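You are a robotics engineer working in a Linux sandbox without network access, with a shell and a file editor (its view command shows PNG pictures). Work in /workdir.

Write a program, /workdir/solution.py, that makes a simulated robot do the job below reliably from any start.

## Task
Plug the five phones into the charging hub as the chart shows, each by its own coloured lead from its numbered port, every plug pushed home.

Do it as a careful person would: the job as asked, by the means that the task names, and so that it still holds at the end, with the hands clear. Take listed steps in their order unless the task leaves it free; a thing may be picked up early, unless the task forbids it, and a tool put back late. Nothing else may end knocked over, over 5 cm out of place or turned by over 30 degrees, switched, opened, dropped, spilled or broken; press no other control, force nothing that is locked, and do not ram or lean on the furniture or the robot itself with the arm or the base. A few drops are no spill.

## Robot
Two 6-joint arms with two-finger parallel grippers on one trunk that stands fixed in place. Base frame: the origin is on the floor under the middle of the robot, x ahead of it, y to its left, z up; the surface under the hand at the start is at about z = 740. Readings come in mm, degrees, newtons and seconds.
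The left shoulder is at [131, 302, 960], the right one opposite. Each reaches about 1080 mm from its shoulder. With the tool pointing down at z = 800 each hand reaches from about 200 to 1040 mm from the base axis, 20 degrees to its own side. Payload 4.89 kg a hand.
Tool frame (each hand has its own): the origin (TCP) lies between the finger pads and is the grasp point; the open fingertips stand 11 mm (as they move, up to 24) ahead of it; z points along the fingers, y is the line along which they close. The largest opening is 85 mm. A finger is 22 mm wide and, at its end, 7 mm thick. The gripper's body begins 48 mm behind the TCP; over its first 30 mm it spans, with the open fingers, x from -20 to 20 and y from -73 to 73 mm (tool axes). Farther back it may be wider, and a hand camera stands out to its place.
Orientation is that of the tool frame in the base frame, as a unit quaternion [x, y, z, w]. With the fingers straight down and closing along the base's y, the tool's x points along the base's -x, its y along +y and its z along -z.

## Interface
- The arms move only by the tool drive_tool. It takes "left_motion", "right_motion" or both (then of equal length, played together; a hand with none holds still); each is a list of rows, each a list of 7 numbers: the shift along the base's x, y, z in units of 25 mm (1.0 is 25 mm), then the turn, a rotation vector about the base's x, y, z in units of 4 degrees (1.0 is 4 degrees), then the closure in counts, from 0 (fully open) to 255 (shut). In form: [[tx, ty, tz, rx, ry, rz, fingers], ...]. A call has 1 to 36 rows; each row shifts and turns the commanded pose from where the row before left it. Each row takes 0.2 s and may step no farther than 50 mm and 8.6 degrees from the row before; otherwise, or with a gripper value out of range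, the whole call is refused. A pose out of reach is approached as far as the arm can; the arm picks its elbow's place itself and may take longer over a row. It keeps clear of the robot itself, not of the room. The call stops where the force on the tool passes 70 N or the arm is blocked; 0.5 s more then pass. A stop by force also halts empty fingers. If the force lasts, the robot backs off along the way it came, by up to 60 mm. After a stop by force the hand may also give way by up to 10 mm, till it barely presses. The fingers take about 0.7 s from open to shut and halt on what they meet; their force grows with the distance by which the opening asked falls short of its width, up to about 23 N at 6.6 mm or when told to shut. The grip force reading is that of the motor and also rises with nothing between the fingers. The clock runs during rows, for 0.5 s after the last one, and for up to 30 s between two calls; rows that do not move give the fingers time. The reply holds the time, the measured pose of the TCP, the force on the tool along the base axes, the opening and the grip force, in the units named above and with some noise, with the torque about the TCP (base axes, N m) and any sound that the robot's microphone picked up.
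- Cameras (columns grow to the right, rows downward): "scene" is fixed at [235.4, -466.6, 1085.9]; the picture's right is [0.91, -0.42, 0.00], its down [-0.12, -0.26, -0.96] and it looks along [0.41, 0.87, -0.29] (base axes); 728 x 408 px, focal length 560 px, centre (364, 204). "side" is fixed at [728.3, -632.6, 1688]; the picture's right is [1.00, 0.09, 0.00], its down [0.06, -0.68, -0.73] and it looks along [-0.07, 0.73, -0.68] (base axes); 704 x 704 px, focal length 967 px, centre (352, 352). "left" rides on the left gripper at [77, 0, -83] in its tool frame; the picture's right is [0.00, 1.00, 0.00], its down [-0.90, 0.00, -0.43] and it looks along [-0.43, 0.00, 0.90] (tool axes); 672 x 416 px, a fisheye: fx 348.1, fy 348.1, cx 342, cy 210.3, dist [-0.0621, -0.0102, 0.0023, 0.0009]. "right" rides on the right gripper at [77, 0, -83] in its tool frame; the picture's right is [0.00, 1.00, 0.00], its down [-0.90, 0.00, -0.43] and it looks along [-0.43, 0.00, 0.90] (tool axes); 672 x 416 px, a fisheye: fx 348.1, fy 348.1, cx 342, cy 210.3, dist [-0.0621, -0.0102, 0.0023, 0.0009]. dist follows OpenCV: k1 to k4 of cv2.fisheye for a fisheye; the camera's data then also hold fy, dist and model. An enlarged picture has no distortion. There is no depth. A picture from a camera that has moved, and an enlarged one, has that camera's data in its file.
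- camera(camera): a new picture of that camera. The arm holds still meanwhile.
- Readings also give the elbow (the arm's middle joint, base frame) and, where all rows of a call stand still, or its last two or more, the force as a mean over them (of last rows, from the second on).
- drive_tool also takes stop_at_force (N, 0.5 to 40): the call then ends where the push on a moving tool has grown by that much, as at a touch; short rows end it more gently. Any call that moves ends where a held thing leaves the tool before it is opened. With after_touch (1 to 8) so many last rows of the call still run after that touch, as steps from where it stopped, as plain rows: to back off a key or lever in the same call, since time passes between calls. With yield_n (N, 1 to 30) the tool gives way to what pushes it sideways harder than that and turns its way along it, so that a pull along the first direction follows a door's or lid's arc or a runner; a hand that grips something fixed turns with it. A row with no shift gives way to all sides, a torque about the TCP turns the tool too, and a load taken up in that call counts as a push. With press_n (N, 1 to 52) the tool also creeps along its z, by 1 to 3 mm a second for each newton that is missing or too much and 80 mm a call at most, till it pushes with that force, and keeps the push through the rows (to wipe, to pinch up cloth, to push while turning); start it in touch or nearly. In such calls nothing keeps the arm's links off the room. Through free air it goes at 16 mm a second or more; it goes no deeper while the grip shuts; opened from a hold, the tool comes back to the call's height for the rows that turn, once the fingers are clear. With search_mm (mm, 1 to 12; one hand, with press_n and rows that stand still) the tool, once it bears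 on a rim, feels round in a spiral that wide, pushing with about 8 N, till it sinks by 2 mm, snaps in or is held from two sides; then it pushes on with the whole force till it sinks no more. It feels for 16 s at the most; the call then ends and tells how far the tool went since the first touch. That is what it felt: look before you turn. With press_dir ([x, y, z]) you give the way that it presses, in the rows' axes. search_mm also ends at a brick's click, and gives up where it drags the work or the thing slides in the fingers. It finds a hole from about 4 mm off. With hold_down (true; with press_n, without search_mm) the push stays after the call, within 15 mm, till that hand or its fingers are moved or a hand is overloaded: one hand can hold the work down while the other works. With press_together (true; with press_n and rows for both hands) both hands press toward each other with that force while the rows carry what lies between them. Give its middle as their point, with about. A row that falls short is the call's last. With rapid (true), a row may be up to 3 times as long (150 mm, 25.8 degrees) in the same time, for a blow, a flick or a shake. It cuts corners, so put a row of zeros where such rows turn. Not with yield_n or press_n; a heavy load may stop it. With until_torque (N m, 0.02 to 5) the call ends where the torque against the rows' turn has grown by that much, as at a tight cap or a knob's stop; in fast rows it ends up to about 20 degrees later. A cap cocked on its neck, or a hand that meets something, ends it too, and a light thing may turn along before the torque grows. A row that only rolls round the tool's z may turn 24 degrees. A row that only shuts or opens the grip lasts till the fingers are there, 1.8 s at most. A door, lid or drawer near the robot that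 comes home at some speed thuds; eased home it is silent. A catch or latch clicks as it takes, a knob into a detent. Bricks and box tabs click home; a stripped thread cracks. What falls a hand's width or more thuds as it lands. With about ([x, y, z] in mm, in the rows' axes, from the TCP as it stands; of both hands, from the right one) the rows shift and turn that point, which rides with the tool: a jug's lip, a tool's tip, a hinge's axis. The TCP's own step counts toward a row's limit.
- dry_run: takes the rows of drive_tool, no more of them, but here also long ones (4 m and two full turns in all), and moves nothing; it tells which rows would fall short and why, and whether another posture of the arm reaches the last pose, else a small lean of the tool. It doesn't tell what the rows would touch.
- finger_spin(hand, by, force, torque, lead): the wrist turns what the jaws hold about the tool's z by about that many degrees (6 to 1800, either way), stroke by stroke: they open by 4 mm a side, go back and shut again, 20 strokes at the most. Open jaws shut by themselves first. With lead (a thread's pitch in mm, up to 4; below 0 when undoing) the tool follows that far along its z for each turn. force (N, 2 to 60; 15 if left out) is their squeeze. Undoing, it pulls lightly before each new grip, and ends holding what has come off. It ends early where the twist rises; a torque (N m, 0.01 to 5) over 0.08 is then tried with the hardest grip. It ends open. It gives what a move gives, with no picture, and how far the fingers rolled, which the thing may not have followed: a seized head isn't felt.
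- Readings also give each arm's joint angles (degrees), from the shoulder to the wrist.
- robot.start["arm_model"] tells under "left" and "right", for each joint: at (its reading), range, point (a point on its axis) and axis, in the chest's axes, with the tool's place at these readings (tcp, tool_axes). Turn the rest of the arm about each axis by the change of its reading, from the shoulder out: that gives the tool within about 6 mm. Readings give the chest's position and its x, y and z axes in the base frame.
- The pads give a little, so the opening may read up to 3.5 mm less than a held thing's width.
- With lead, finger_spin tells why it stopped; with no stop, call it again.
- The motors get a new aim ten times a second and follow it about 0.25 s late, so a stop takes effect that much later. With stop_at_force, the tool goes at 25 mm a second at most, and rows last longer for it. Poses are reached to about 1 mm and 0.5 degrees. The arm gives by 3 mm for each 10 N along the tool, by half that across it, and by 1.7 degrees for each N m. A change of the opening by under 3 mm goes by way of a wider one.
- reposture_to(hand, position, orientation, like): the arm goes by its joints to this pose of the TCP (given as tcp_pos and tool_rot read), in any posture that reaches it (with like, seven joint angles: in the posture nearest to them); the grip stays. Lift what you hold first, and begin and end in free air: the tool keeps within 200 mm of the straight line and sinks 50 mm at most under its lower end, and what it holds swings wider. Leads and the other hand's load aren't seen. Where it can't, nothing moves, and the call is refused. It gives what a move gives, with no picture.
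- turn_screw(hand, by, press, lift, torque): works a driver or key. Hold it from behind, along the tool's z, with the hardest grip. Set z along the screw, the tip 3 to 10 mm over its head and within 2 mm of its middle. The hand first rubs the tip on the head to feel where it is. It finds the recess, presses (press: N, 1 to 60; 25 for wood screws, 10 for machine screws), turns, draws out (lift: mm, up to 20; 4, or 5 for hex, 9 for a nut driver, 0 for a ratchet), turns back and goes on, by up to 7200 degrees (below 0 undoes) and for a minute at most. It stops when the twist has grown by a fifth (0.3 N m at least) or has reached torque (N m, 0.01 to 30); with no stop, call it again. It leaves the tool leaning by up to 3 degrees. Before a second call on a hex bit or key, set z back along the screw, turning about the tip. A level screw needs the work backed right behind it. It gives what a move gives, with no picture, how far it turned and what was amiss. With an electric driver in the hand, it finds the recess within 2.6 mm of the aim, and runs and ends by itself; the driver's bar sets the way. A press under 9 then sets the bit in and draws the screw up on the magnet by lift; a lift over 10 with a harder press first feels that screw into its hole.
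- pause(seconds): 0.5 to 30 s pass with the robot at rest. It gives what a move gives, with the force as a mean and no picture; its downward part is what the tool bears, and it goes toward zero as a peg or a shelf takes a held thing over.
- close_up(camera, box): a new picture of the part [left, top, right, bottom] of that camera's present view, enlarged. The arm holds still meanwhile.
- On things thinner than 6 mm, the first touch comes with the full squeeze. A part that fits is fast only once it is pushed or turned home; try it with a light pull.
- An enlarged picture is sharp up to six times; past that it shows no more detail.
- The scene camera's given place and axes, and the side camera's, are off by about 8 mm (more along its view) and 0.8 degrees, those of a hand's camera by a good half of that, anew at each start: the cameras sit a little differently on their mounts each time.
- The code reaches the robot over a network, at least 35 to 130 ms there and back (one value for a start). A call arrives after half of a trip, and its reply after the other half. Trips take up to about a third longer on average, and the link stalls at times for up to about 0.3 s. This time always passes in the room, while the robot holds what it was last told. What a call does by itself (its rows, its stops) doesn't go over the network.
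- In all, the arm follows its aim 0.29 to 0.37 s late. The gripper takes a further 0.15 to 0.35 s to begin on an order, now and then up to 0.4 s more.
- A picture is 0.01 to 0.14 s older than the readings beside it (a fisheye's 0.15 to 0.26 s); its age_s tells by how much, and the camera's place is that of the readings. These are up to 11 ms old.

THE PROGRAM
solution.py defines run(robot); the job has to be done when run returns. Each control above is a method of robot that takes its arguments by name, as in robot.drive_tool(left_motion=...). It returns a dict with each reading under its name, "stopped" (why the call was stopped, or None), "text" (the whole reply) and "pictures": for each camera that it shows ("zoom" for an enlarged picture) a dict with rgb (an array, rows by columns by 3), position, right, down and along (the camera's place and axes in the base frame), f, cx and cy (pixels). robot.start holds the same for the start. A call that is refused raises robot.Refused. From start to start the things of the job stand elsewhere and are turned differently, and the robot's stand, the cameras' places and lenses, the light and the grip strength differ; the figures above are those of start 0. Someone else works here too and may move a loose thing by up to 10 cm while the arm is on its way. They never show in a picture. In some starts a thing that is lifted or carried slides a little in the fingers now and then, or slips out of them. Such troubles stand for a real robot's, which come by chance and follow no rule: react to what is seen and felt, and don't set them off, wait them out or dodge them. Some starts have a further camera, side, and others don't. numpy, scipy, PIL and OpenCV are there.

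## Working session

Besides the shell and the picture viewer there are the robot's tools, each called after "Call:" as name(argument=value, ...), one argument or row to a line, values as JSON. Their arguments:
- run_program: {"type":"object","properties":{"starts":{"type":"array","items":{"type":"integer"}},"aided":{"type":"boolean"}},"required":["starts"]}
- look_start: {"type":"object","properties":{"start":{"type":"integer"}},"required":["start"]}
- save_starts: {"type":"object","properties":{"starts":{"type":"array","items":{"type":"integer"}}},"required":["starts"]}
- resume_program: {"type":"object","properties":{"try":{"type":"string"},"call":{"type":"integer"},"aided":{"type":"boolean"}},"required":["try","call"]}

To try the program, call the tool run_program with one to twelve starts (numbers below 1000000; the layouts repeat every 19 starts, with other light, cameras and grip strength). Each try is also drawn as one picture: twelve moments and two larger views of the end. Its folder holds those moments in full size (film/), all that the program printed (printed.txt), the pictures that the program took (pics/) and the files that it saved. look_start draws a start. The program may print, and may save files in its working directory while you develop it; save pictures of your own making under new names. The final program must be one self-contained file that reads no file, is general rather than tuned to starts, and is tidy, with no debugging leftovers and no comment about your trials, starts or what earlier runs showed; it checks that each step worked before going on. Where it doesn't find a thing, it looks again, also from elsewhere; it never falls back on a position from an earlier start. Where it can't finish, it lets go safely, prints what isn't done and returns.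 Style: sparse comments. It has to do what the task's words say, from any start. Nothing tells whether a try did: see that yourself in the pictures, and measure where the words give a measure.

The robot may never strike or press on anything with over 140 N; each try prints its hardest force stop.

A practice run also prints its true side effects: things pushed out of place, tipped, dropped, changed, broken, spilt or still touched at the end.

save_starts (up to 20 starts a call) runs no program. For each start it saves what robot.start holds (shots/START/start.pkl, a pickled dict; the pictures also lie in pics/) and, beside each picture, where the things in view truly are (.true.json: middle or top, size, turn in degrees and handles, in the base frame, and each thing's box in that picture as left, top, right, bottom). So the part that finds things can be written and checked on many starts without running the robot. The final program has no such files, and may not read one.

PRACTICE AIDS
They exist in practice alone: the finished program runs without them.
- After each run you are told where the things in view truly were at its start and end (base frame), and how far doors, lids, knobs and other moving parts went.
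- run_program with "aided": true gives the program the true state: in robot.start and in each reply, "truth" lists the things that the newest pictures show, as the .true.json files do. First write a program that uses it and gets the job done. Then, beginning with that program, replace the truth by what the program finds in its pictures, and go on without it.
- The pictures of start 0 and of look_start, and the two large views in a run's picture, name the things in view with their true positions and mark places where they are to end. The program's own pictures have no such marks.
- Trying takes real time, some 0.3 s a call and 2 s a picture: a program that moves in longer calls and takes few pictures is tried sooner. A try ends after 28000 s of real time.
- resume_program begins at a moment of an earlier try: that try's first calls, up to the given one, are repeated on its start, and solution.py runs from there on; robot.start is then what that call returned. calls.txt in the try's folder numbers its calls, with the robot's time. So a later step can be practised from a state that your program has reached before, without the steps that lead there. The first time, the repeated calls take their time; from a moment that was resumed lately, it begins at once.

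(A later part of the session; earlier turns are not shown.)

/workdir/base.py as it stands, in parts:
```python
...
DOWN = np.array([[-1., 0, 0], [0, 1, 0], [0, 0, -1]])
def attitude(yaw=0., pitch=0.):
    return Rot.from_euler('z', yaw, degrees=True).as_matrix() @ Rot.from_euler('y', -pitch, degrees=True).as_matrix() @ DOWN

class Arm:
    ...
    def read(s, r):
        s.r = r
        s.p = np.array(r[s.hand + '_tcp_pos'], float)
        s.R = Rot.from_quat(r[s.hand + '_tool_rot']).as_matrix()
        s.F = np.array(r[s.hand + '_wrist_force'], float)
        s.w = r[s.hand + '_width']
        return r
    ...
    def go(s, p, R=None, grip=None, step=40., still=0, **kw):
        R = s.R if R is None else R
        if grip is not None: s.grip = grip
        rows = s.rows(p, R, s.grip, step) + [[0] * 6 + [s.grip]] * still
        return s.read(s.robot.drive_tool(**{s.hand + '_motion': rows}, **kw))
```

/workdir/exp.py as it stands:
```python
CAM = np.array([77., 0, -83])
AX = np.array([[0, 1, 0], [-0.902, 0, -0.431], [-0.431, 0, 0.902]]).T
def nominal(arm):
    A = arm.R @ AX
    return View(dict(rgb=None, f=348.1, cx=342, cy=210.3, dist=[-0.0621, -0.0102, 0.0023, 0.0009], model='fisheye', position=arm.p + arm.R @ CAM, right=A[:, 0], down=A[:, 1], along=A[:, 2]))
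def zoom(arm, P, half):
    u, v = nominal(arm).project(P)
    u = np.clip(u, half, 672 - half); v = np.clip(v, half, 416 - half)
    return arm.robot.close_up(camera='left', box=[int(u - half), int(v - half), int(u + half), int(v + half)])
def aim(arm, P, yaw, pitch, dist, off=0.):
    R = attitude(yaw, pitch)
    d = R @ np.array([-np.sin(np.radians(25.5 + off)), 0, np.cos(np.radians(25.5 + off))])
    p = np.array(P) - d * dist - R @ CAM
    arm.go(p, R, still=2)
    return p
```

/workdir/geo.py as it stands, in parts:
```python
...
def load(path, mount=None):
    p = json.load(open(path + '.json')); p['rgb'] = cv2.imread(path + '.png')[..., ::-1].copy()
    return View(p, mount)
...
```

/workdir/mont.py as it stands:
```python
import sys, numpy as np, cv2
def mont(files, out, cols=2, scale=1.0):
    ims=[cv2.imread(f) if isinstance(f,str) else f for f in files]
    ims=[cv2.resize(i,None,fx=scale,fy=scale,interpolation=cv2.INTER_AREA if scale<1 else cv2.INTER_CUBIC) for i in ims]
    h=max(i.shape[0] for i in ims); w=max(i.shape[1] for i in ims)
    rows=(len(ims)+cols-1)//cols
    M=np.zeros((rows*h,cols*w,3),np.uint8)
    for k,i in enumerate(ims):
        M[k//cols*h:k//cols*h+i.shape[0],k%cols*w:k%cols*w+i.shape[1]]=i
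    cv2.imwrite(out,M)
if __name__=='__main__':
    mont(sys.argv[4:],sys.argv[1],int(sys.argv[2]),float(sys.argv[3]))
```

View /workdir/v/a.png

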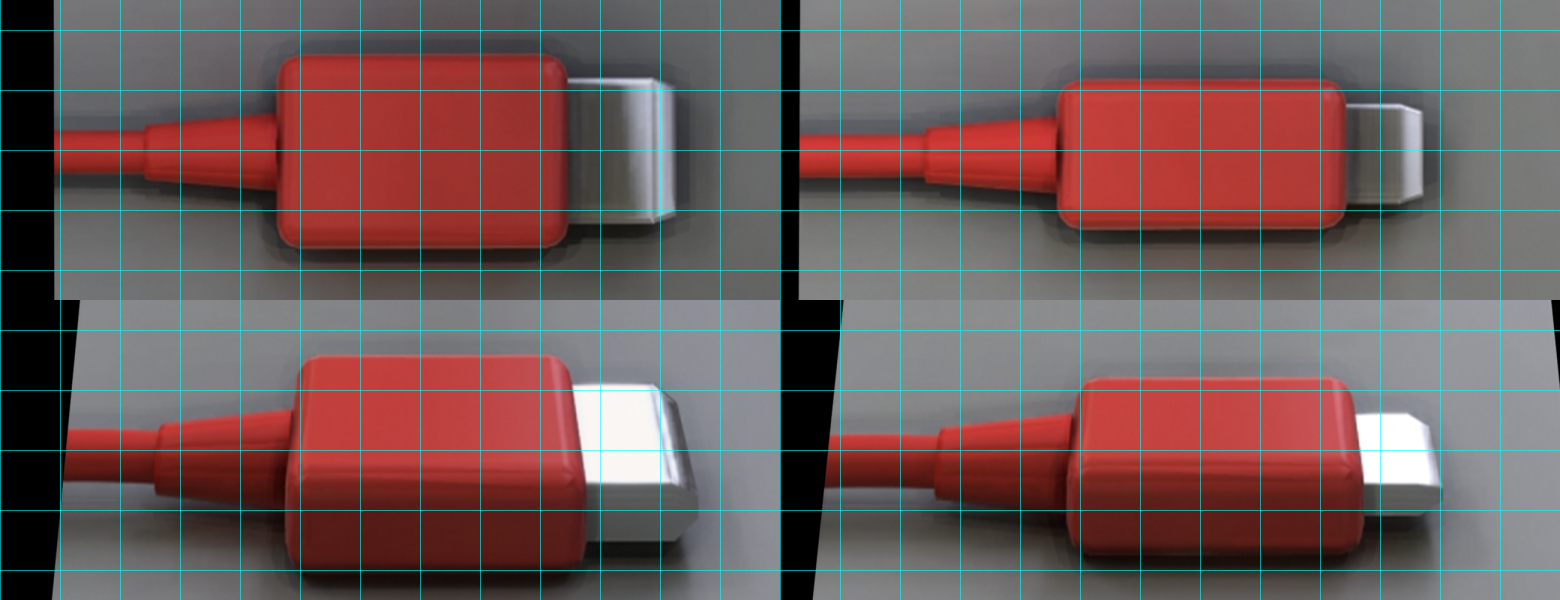

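```bash
cd /workdir; cat base.py geo.py exp.py > solution.py; cat >> solution.py <<'E'
np.set_printoptions(suppress=True, precision=2, linewidth=150)
def run(robot):
    L, Rr = Arm(robot, 'left'), Arm(robot, 'right')
    def say(t):
        print(t, L.r['time_s'], L.p, Rot.from_matrix(L.R @ DOWN.T).as_euler('zyx', degrees=True), 'F', L.F, L.r['left_torque'], 'w', L.w, L.r['left_grasp_force'], (L.r['stopped'] or '')[:60], [l for l in L.r['text'].split('\n') if not l.startswith(('left', 'right', 'chest', 'time'))])
    def fine(p, R, n=3):
        for k in range(n):
            L.go(p, R); say('  fine')
    Rr.go([400, -330, 1080], attitude())
    L.go([600, 460, 850], attitude()); say('go')
    for d in ([0, .3, 0],) * 4 + ([0, -.3, 0],) * 4 + ([0, 0, .3],) * 3 + ([0, 0, -.3],) * 3 + ([.3, 0, 0],) * 3 + ([-.3, 0, 0],) * 3:
        L.read(robot.drive_tool(left_motion=[list(np.array(d) / 25) + [0, 0, 0, 0]])); print(d, L.p)
    L.go([647.5, 530.8, 800], attitude(5), grip=165); say('hover')
    fine([647.5, 530.8, 800], attitude(5), 2)
    L.go([647.5, 530.8, 764.9], attitude(5), stop_at_force=6); say('down')
    fine([647.5, 530.8, 764.9], attitude(5), 1)
    zoom(L, L.p - [4, 0, 20], 70)
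    L.read(robot.drive_tool(left_motion=[[0] * 6 + [255]])); L.grip = 255; say('shut')
    zoom(L, L.p - [4, 0, 20], 70)
    L.go([647.5, 530.8, 800], attitude(5)); say('lift')
    zoom(L, L.p - [4, 0, 20], 70)
    L.go([685, 385.2, 796.9], attitude(0), step=20); say('carry')
    fine([695, 385.2, 796.9], attitude(0), 2)
    zoom(L, L.p - [-4, 0, 20], 70)
    robot.camera(camera='left')
    robot.camera(camera='scene')
    for k in range(20):
        L.read(robot.drive_tool(left_motion=[[(6 if k == 0 else .8) / 25, 0, 0, 0, 0, 0, 255]] + [[0] * 6 + [255]] * 2)); say('push')
        if abs(L.F[0]) > 28: break
    zoom(L, L.p - [-4, 0, 20], 70)
    for k in range(8):
        L.read(robot.drive_tool(left_motion=[[-.8 / 25, 0, 0, 0, 0, 0, 255]] + [[0] * 6 + [255]] * 2)); say('pull')
        if L.F[0] > 4: break
    L.read(robot.drive_tool(left_motion=[[0] * 6 + [165]])); L.grip = 165; say('open')
    zoom(L, L.p - [-4, 0, 20], 70)
    L.go(L.p + [-10, 0, 80])
    L.go([560, 460, 960], attitude(0, -5), grip=0)
    robot.camera(camera='left')
E
```

```text
(no output)
```

Call:
run_program(
  starts=[0],
)

```text
start 0: the program ran to its end; ended at 77 s after 72 calls; force stops 0; side effects: none; picture: runs/005_start0/film.png
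truly, at the start (base frame, mm): red charging lead middle [545.0, 560.0, 742.0]; wide red plug middle [648.0, 531.0, 744.0], turned -85.0 degrees; narrow red plug middle [640.0, 606.0, 744.0], turned -85.0 degrees; green charging lead middle [531.0, 329.0, 742.0]; wide green plug middle [627.0, 375.0, 744.0], turned -86.0 degrees; narrow green plug middle [634.0, 299.0, 744.0], turned -86.0 degrees; blue charging lead middle [554.0, 290.0, 743.0]; wide blue plug middle [656.0, 259.0, 744.0], turned -86.0 degrees; narrow blue plug middle [650.0, 335.0, 744.0], turned -86.0 degrees; yellow charging lead middle [450.0, 245.0, 744.0]; wide yellow plug middle [535.0, 303.0, 745.0], turned -78.0 degrees; narrow yellow plug middle [558.0, 235.0, 744.0], turned -78.0 degrees; orange charging lead middle [547.0, -23.0, 742.0]; wide orange plug middle [619.0, 39.0, 744.0], turned -56.0 degrees; narrow orange plug middle [660.0, -25.0, 744.0], turned -56.0 degrees; spray pump middle [520.0, -80.0, 784.0], turned -90.0 degrees
truly, at the end (base frame, mm): red charging lead middle [599.0, 461.0, 751.0]; wide red plug middle [712.0, 385.0, 776.0], turned -90.0 degrees; narrow red plug middle [644.0, 598.0, 744.0], turned -38.0 degrees; green charging lead middle [531.0, 329.0, 742.0]; wide green plug middle [627.0, 375.0, 744.0], turned -86.0 degrees; narrow green plug middle [634.0, 299.0, 744.0], turned -86.0 degrees; blue charging lead middle [554.0, 290.0, 743.0]; wide blue plug middle [656.0, 259.0, 744.0], turned -86.0 degrees; narrow blue plug middle [650.0, 335.0, 744.0], turned -86.0 degrees; yellow charging lead middle [450.0, 245.0, 744.0]; wide yellow plug middle [535.0, 303.0, 745.0], turned -78.0 degrees; narrow yellow plug middle [558.0, 235.0, 744.0], turned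 -78.0 degrees; orange charging lead middle [547.0, -23.0, 742.0]; wide orange plug middle [619.0, 39.0, 744.0], turned -56.0 degrees; narrow orange plug middle [660.0, -25.0, 744.0], turned -56.0 degrees; purple customer phone middle [795.0, 505.0, 776.0], turned -90.0 degrees
7.1] [-0.11 -0.11 -0.  ] F [-2.7  1.4  3.4] [0.01, -0.04, 0.02] w 15.9 23.1  []
push 44.8 [705.5 384.9 796.9] [-0.11 -0.11 -0.  ] F [-2.3  1.8  3. ] [0.05, 0.03, -0.01] w 15.9 22.6  []
push 46.1 [705.5 384.9 796.9] [-0.11 -0.11 -0.  ] F [-3.3  1.4  3.4] [0.03, 0.02, 0.02] w 15.9 22.9  []
push 47.4 [706.4 384.8 797.1] [-0.23  0.   -0.11] F [-4.8  0.3  3.3] [0.02, 0.05, -0.01] w 15.9 22.6  []
push 48.7 [706.9 384.9 797.1] [-0.11  0.   -0.11] F [-7.  -0.2  4.3] [0.04, 0.05, 0.03] w 15.9 22.7  []
push 50.0 [707.  384.7 796.9] [-0.11  0.11 -0.11] F [-7.6  0.8  4.1] [0.02, 0.05, -0.01] w 15.9 22.5  []
push 51.3 [707.1 384.7 796.9] [-0.11  0.11 -0.11] F [-7.1  0.   3.5] [0.04, 0.07, 0.01] w 15.9 22.8  []
push 52.6 [708.3 384.6 797. ] [-0.11  0.23  0.  ] F [-9.5  1.8  5.2] [0.04, 0.08, 0.01] w 15.9 22.8  []
push 53.9 [708.3 384.6 797. ] [-0.11  0.23  0.  ] F [-9.5  0.8  5.4] [0.04, 0.07, 0.03] w 15.9 23.1  []
push 55.2 [710.7 384.5 796.9] [-0.    0.23  0.11] F [-9.5  3.6  5.4] [0.11, 0.07, 0.03] w 15.9 22.7  []
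push 56.5 [711.5 384.5 797.1] [-0.11  0.23  0.  ] F [-8.7  2.4  5.2] [0.05, 0.09, 0.04] w 15.9 22.7  ['heard: snap']
push 57.8 [712.3 384.7 797. ] [-0.11  0.23  0.  ] F [-9.1  2.2  4.9] [0.05, 0.1, 0.06] w 15.9 23.0  []
push 59.0 [712.7 384.7 797.1] [-0.11  0.34  0.  ] F [-9.4  2.2  5.6] [0.04, 0.09, 0.02] w 15.9 22.3  []
push 60.4 [712.8 384.7 797.1] [ 0.11  0.46 -0.  ] F [-14.4   2.5   8.6] [0.05, 0.17, 0.06] w 15.9 22.6  []
push 61.6 [712.8 384.7 797.1] [ 0.    0.46 -0.11] F [-16.2   1.6   8.2] [0.01, 0.18, 0.03] w 15.9 23.2  []
pull 63.0 [712.8 384.8 797.1] [-0.11  0.46 -0.23] F [-12.5  -0.3   8.3] [0.02, 0.13, -0.01] w 15.9 22.8  []
pull 64.3 [712.8 384.8 797.1] [ 0.    0.34 -0.11] F [-7.7  0.3  4.8] [0.02, 0.1, -0.02] w 15.9 22.5  []
pull 65.6 [712.7 384.8 797. ] [ 0.    0.23 -0.11] F [-8.9  1.1  6.9] [0.0, 0.1, 0.03] w 15.9 22.7  []
pull 66.9 [712.7 384.7 797. ] [ 0.    0.   -0.11] F [-3.8  1.9  3.1] [0.01, 0.04, 0.0] w 15.9 22.4  []
pull 68.2 [712.6 384.8 796.9] [-0.   -0.11 -0.11] F [-1.   0.1  2.4] [0.0, -0.02, 0.01] w 15.9 23.0  []
pull 69.5 [712.5 384.8 796.9] [-0.12 -0.23 -0.23] F [ 2.5 -1.3  2.5] [0.01, -0.1, -0.03] w 15.9 22.5  []
pull 70.8 [712.5 384.8 796.9] [-0.12 -0.23 -0.23] F [ 2.2 -1.   2.4] [-0.04, -0.06, -0.01] w 15.9 22.6  []
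pull 72.1 [712.4 384.9 796.8] [-0.12 -0.46 -0.34] F [ 4.5 -1.3  3.9] [-0.04, -0.16, -0.03] w 15.9 23.3  []
open 73.8 [712.3 384.8 796.8] [-0.12 -0.46 -0.34] F [-0.4 -0.3 -0.2] [0.02, 0.01, 0.01] w 30.3 0.0  []
```

```bash
cd /workdir; cat runs/005_start0/printed.txt; python3 mont.py v/a.png 3 0.8 $(ls runs/005_start0/pics/*.png | grep -v 000_)
```

```text
go 5.0 [598.2 460.5 852.5] [ 0.    0.11 -0.  ] F [ 0.7 -0.9  0. ] [0.01, 0.0, -0.01] w 85.2 0.0  []
[0, 0.3, 0] [599.3 460.9 851.3]
[0, 0.3, 0] [599.2 460.9 851.2]
[0, 0.3, 0] [599.6 461.8 851.6]
[0, 0.3, 0] [600.7 461.5 850.4]
[0, -0.3, 0] [600.6 461.5 850.5]
[0, -0.3, 0] [599.9 460.6 849.5]
[0, -0.3, 0] [599.9 460.6 849.5]
[0, -0.3, 0] [601.1 460.1 850.4]
[0, 0, 0.3] [601.  460.1 850.3]
[0, 0, 0.3] [599.9 460.5 850.3]
[0, 0, 0.3] [599.9 460.5 850.4]
[0, 0, -0.3] [599.7 459.6 850.4]
[0, 0, -0.3] [599.7 459.8 850.4]
[0, 0, -0.3] [599.7 459.8 850.4]
[0.3, 0, 0] [600.8 459.5 850.6]
[0.3, 0, 0] [600.8 459.4 850.6]
[0.3, 0, 0] [600.8 459.4 850.6]
[-0.3, 0, 0] [600.8 459.4 850.6]
[-0.3, 0, 0] [601.2 460.3 850.5]
[-0.3, 0, 0] [599.5 459.8 849.4]
hover 24.2 [647.2 532.8 800.6] [ 4.93 -0.01 -0.23] F [ 0.  -0.1 -0.7] [-0.03, 0.03, 0.01] w 30.6 0.0  []
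  fine 25.1 [646.8 530.1 800.6] [ 4.93 -0.12 -0.11] F [-0.1  1.2  0.5] [-0.02, 0.02, -0.03] w 30.6 0.1  []
  fine 26.0 [647.9 529.8 799.3] [4.93 0.14 0.57] F [-0.3 -0.2  0.5] [0.0, 0.0, 0.0] w 30.6 0.0  []
down 28.1 [647.8 532.2 765.3] [ 5.04 -0.12 -0.11] F [ 0.1 -0.4 -1.1] [0.01, -0.02, 0.0] w 30.6 0.1  []
  fine 29.0 [648.3 530.6 765.1] [ 5.04 -0.12 -0.11] F [-0.1 -1.  -0.6] [0.01, 0.01, 0.0] w 30.6 0.1  []
shut 30.4 [648.3 530.6 765. ] [ 5.04 -0.12 -0.11] F [ 0.7 -0.3  0.2] [0.01, -0.02, 0.03] w 15.9 22.3  []
lift 31.3 [646.4 529.6 800.1] [ 5.04  0.11 -0.12] F [-1.   0.   0.4] [-0.03, 0.0, 0.02] w 15.9 23.1  []
carry 33.7 [683.5 386.7 797.8] [0.34 0.12 0.23] F [ 0.1 -0.3 -0.2] [-0.01, 0.0, 0.02] w 15.9 22.8  []
  fine 34.6 [696.7 384.  796.3] [-0.23  0.   -0.  ] F [ 0.1 -0.6 -0.1] [0.01, -0.01, 0.0] w 15.9 23.0  []
  fine 35.5 [694.9 385.9 796.3] [-0.23 -0.11 -0.11] F [ 0.1 -0.1  0.6] [0.0, 0.02, -0.01] w 15.9 23.3  []
push 37.0 [700.6 385.1 795.9] [-0.23 -0.11 -0.11] F [ 1.3 -0.4 -0.1] [-0.01, -0.02, 0.01] w 15.9 22.4  []
push 38.3 [701.4 385.  796.1] [-0.23 -0.11 -0.11] F [ 0.2 -0.2 -0.4] [0.01, -0.02, -0.03] w 15.9 23.0  []
push 39.6 [702.5 385.5 796.1] [-0.23 -0.11 -0.11] F [-0.4  0.4 -0.6] [0.0, 0.0, 0.03] w 15.9 22.6  []
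push 40.9 [703.7 385.1 797.1] [-0.11 -0.23 -0.11] F [-0.6  0.4  2.2] [0.03, -0.03, 0.02] w 15.9 23.1  []
push 42.2 [704.7 385.2 797.1] [-0.23 -0.23 -0.12] F [-1.8 -0.4  2.2] [0.0, -0.02, -0.01] w 15.9 22.7  []
push 43.5 [705.1 385.  797.1] [-0.11 -0.11 -0.  ] F [-2.7  1.4  3.4] [0.01, -0.04, 0.02] w 15.9 23.1  []
push 44.8 [705.5 384.9 796.9] [-0.11 -0.11 -0.  ] F [-2.3  1.8  3. ] [0.05, 0.03, -0.01] w 15.9 22.6  []
push 46.1 [705.5 384.9 796.9] [-0.11 -0.11 -0.  ] F [-3.3  1.4  3.4] [0.03, 0.02, 0.02] w 15.9 22.9  []
push 47.4 [706.4 384.8 797.1] [-0.23  0.   -0.11] F [-4.8  0.3  3.3] [0.02, 0.05, -0.01] w 15.9 22.6  []
push 48.7 [706.9 384.9 797.1] [-0.11  0.   -0.11] F [-7.  -0.2  4.3] [0.04, 0.05, 0.03] w 15.9 22.7  []
push 50.0 [707.  384.7 796.9] [-0.11  0.11 -0.11] F [-7.6  0.8  4.1] [0.02, 0.05, -0.01] w 15.9 22.5  []
push 51.3 [707.1 384.7 796.9] [-0.11  0.11 -0.11] F [-7.1  0.   3.5] [0.04, 0.07, 0.01] w 15.9 22.8  []
push 52.6 [708.3 384.6 797. ] [-0.11  0.23  0.  ] F [-9.5  1.8  5.2] [0.04, 0.08, 0.01] w 15.9 22.8  []
push 53.9 [708.3 384.6 797. ] [-0.11  0.23  0.  ] F [-9.5  0.8  5.4] [0.04, 0.07, 0.03] w 15.9 23.1  []
push 55.2 [710.7 384.5 796.9] [-0.    0.23  0.11] F [-9.5  3.6  5.4] [0.11, 0.07, 0.03] w 15.9 22.7  []
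push 56.5 [711.5 384.5 797.1] [-0.11  0.23  0.  ] F [-8.7  2.4  5.2] [0.05, 0.09, 0.04] w 15.9 22.7  ['heard: snap']
push 57.8 [712.3 384.7 797. ] [-0.11  0.23  0.  ] F [-9.1  2.2  4.9] [0.05, 0.1, 0.06] w 15.9 23.0  []
push 59.0 [712.7 384.7 797.1] [-0.11  0.34  0.  ] F [-9.4  2.2  5.6] [0.04, 0.09, 0.02] w 15.9 22.3  []
push 60.4 [712.8 384.7 797.1] [ 0.11  0.46 -0.  ] F [-14.4   2.5   8.6] [0.05, 0.17, 0.06] w 15.9 22.6  []
push 61.6 [712.8 384.7 797.1] [ 0.    0.46 -0.11] F [-16.2   1.6   8.2] [0.01, 0.18, 0.03] w 15.9 23.2  []
pull 63.0 [712.8 384.8 797.1] [-0.11  0.46 -0.23] F [-12.5  -0.3   8.3] [0.02, 0.13, -0.01] w 15.9 22.8  []
pull 64.3 [712.8 384.8 797.1] [ 0.    0.34 -0.11] F [-7.7  0.3  4.8] [0.02, 0.1, -0.02] w 15.9 22.5  []
pull 65.6 [712.7 384.8 797. ] [ 0.    0.23 -0.11] F [-8.9  1.1  6.9] [0.0, 0.1, 0.03] w 15.9 22.7  []
pull 66.9 [712.7 384.7 797. ] [ 0.    0.   -0.11] F [-3.8  1.9  3.1] [0.01, 0.04, 0.0] w 15.9 22.4  []
pull 68.2 [712.6 384.8 796.9] [-0.   -0.11 -0.11] F [-1.   0.1  2.4] [0.0, -0.02, 0.01] w 15.9 23.0  []
pull 69.5 [712.5 384.8 796.9] [-0.12 -0.23 -0.23] F [ 2.5 -1.3  2.5] [0.01, -0.1, -0.03] w 15.9 22.5  []
pull 70.8 [712.5 384.8 796.9] [-0.12 -0.23 -0.23] F [ 2.2 -1.   2.4] [-0.04, -0.06, -0.01] w 15.9 22.6  []
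pull 72.1 [712.4 384.9 796.8] [-0.12 -0.46 -0.34] F [ 4.5 -1.3  3.9] [-0.04, -0.16, -0.03] w 15.9 23.3  []
open 73.8 [712.3 384.8 796.8] [-0.12 -0.46 -0.34] F [-0.4 -0.3 -0.2] [0.02, 0.01, 0.01] w 30.3 0.0  []
```

View /workdir/v/a.png

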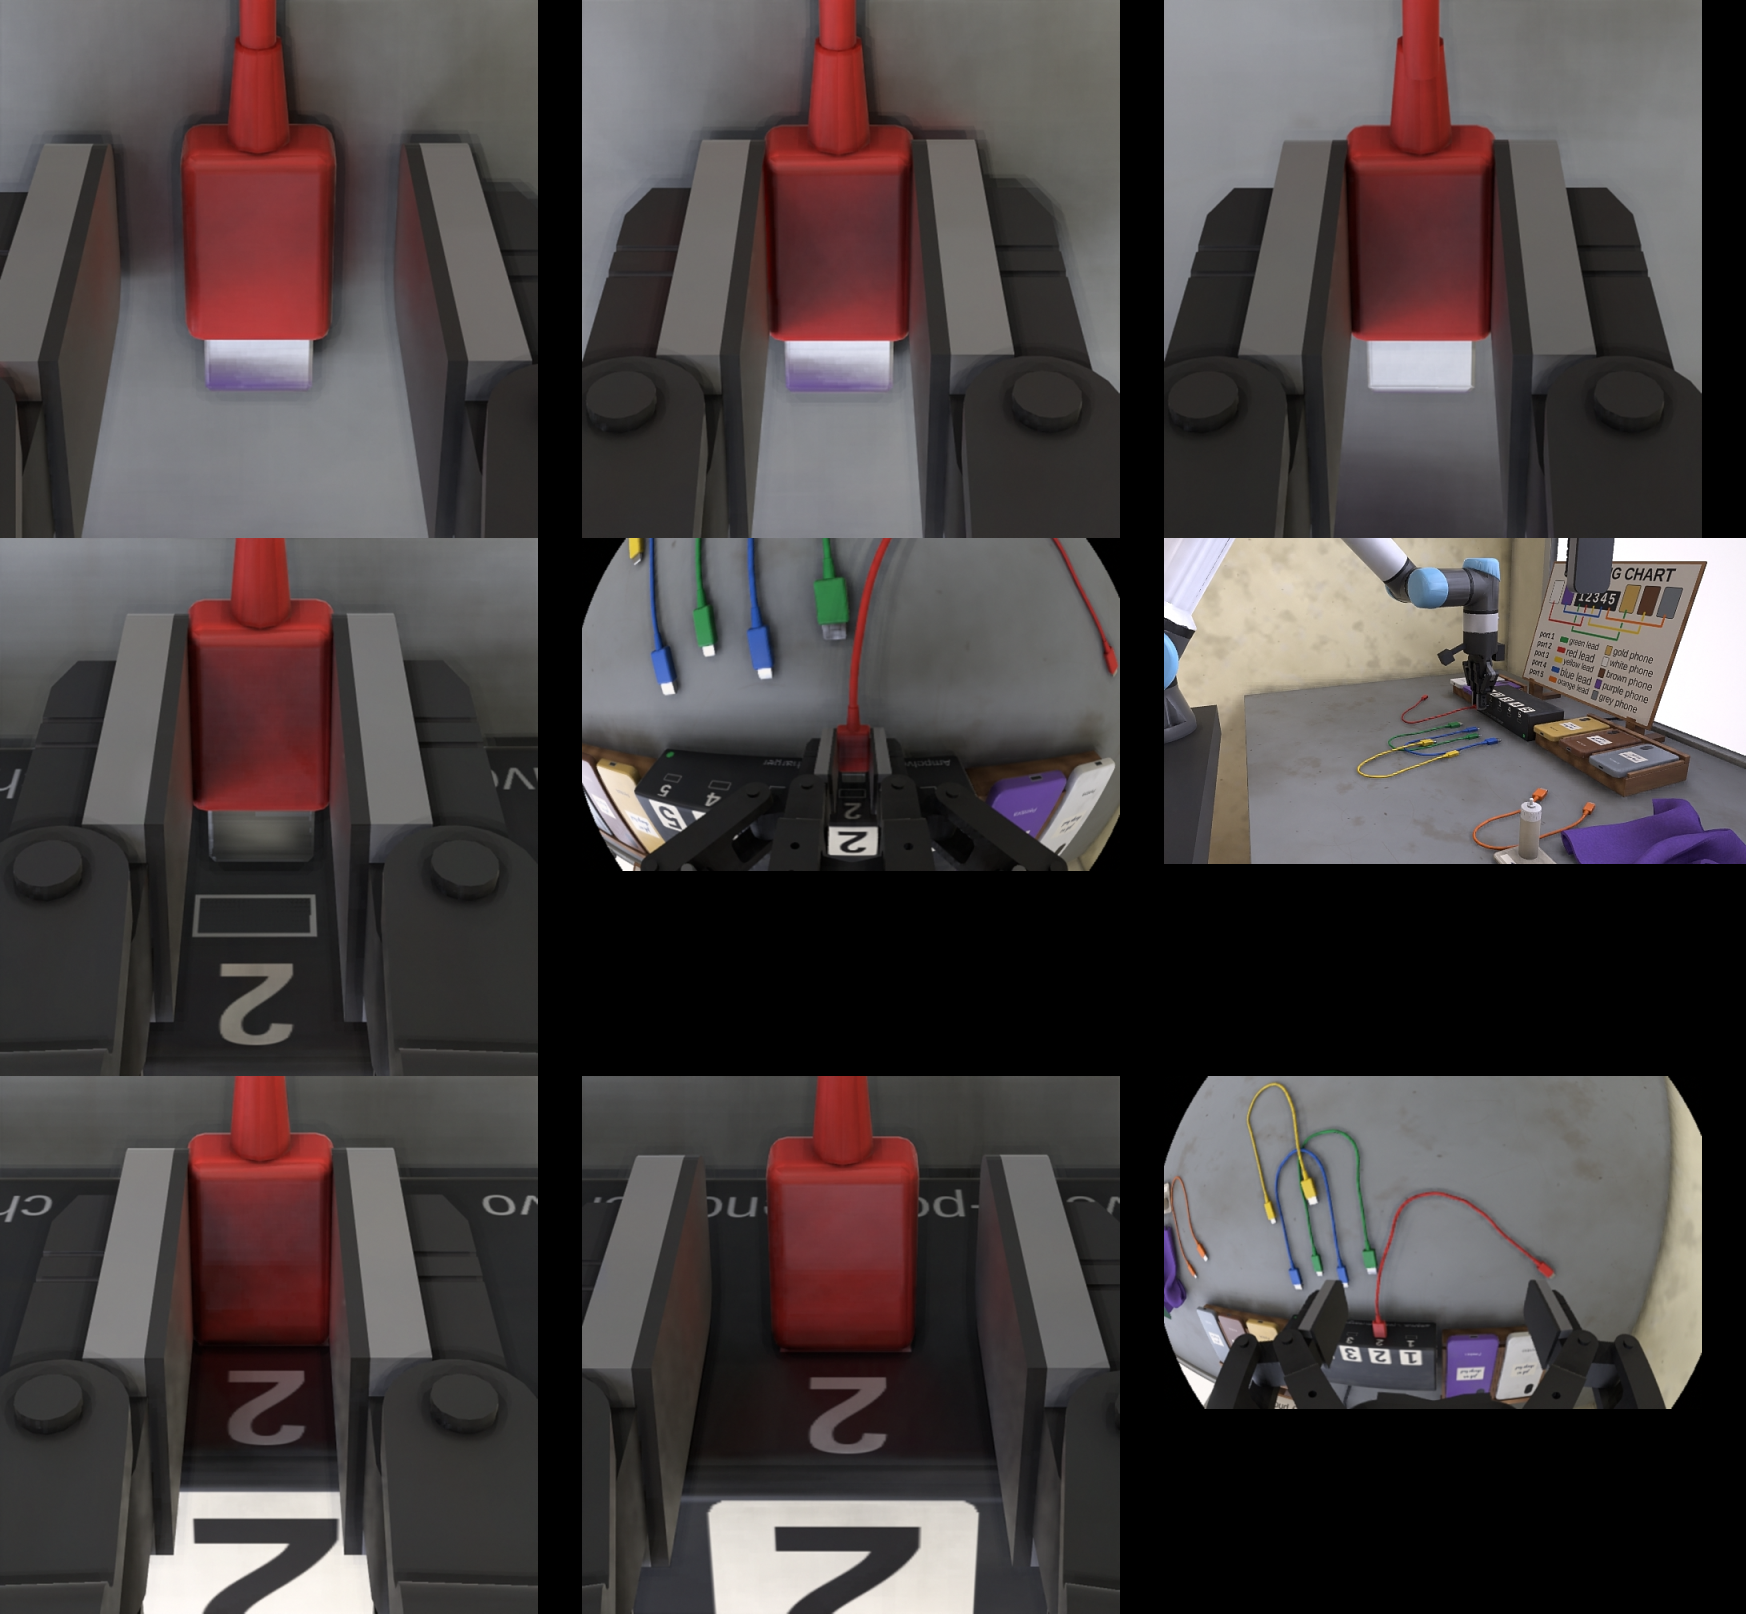

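```bash
cd /workdir; df -h . | tail -1; python3 - <<'E'
import json,numpy as np,cv2
np.set_printoptions(suppress=True,precision=2,linewidth=170)
for i in range(19):
    out={}
    wb=[]
    for c in ['left']:
        im=cv2.imread(f'shots/{i}/pics/000_{c}.png')[...,::-1].astype(np.float32)
        g=np.median(im[40:200,200:480].reshape(-1,3),0); wb.append(g)
        im=im/g*g.mean()
        hsv=cv2.cvtColor(im/255,cv2.COLOR_RGB2HSV)
        for t in json.load(open(f'shots/{i}/pics/000_{c}.true.json'))['things']:
            if 'plug' in t['name']:
                l,tp,r,b=t['box']; p=hsv[tp:b,l:r].reshape(-1,3); p=p[p[:,1]>.45]
                if len(p)>25: out.setdefault(t['name'].split()[1],[]).append(p)
    s=''
    for k in ['red','orange','yellow','green','blue']:
        if k in out:
            p=np.vstack(out[k]); h=(p[:,0]+60)%360-60
            s+=f" | {k[0]} {np.percentile(h,15):4.0f}{np.percentile(h,85):4.0f} s{np.median(p[:,1]):.2f} v{np.median(p[:,2]):.2f}"
    print(i,wb[0],s)
E
```

```text
/dev/vda        252G  1.6G   80G   2% /
0 [137. 139. 141.]  | r   -1   2 s0.62 v0.72 | o   17  20 s0.56 v0.74 | y   46  50 s0.56 v0.89 | g  136 140 s0.47 v0.58 | b  222 223 s0.55 v0.75
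1 [123. 125. 116.]  | r    1   2 s0.66 v0.64 | o   20  22 s0.66 v0.72 | y   44  47 s0.64 v0.63 | g  134 137 s0.50 v0.56 | b  223 224 s0.62 v0.62
2 [133. 132. 125.]  | r   -1   2 s0.63 v0.65 | o   20  22 s0.64 v0.78 | y   46  53 s0.63 v0.90 | g  135 137 s0.52 v0.61 | b  223 224 s0.62 v0.79Traceback (most recent call last):
  File "<stdin>", line 13, in <module>
KeyError: 'box'
```

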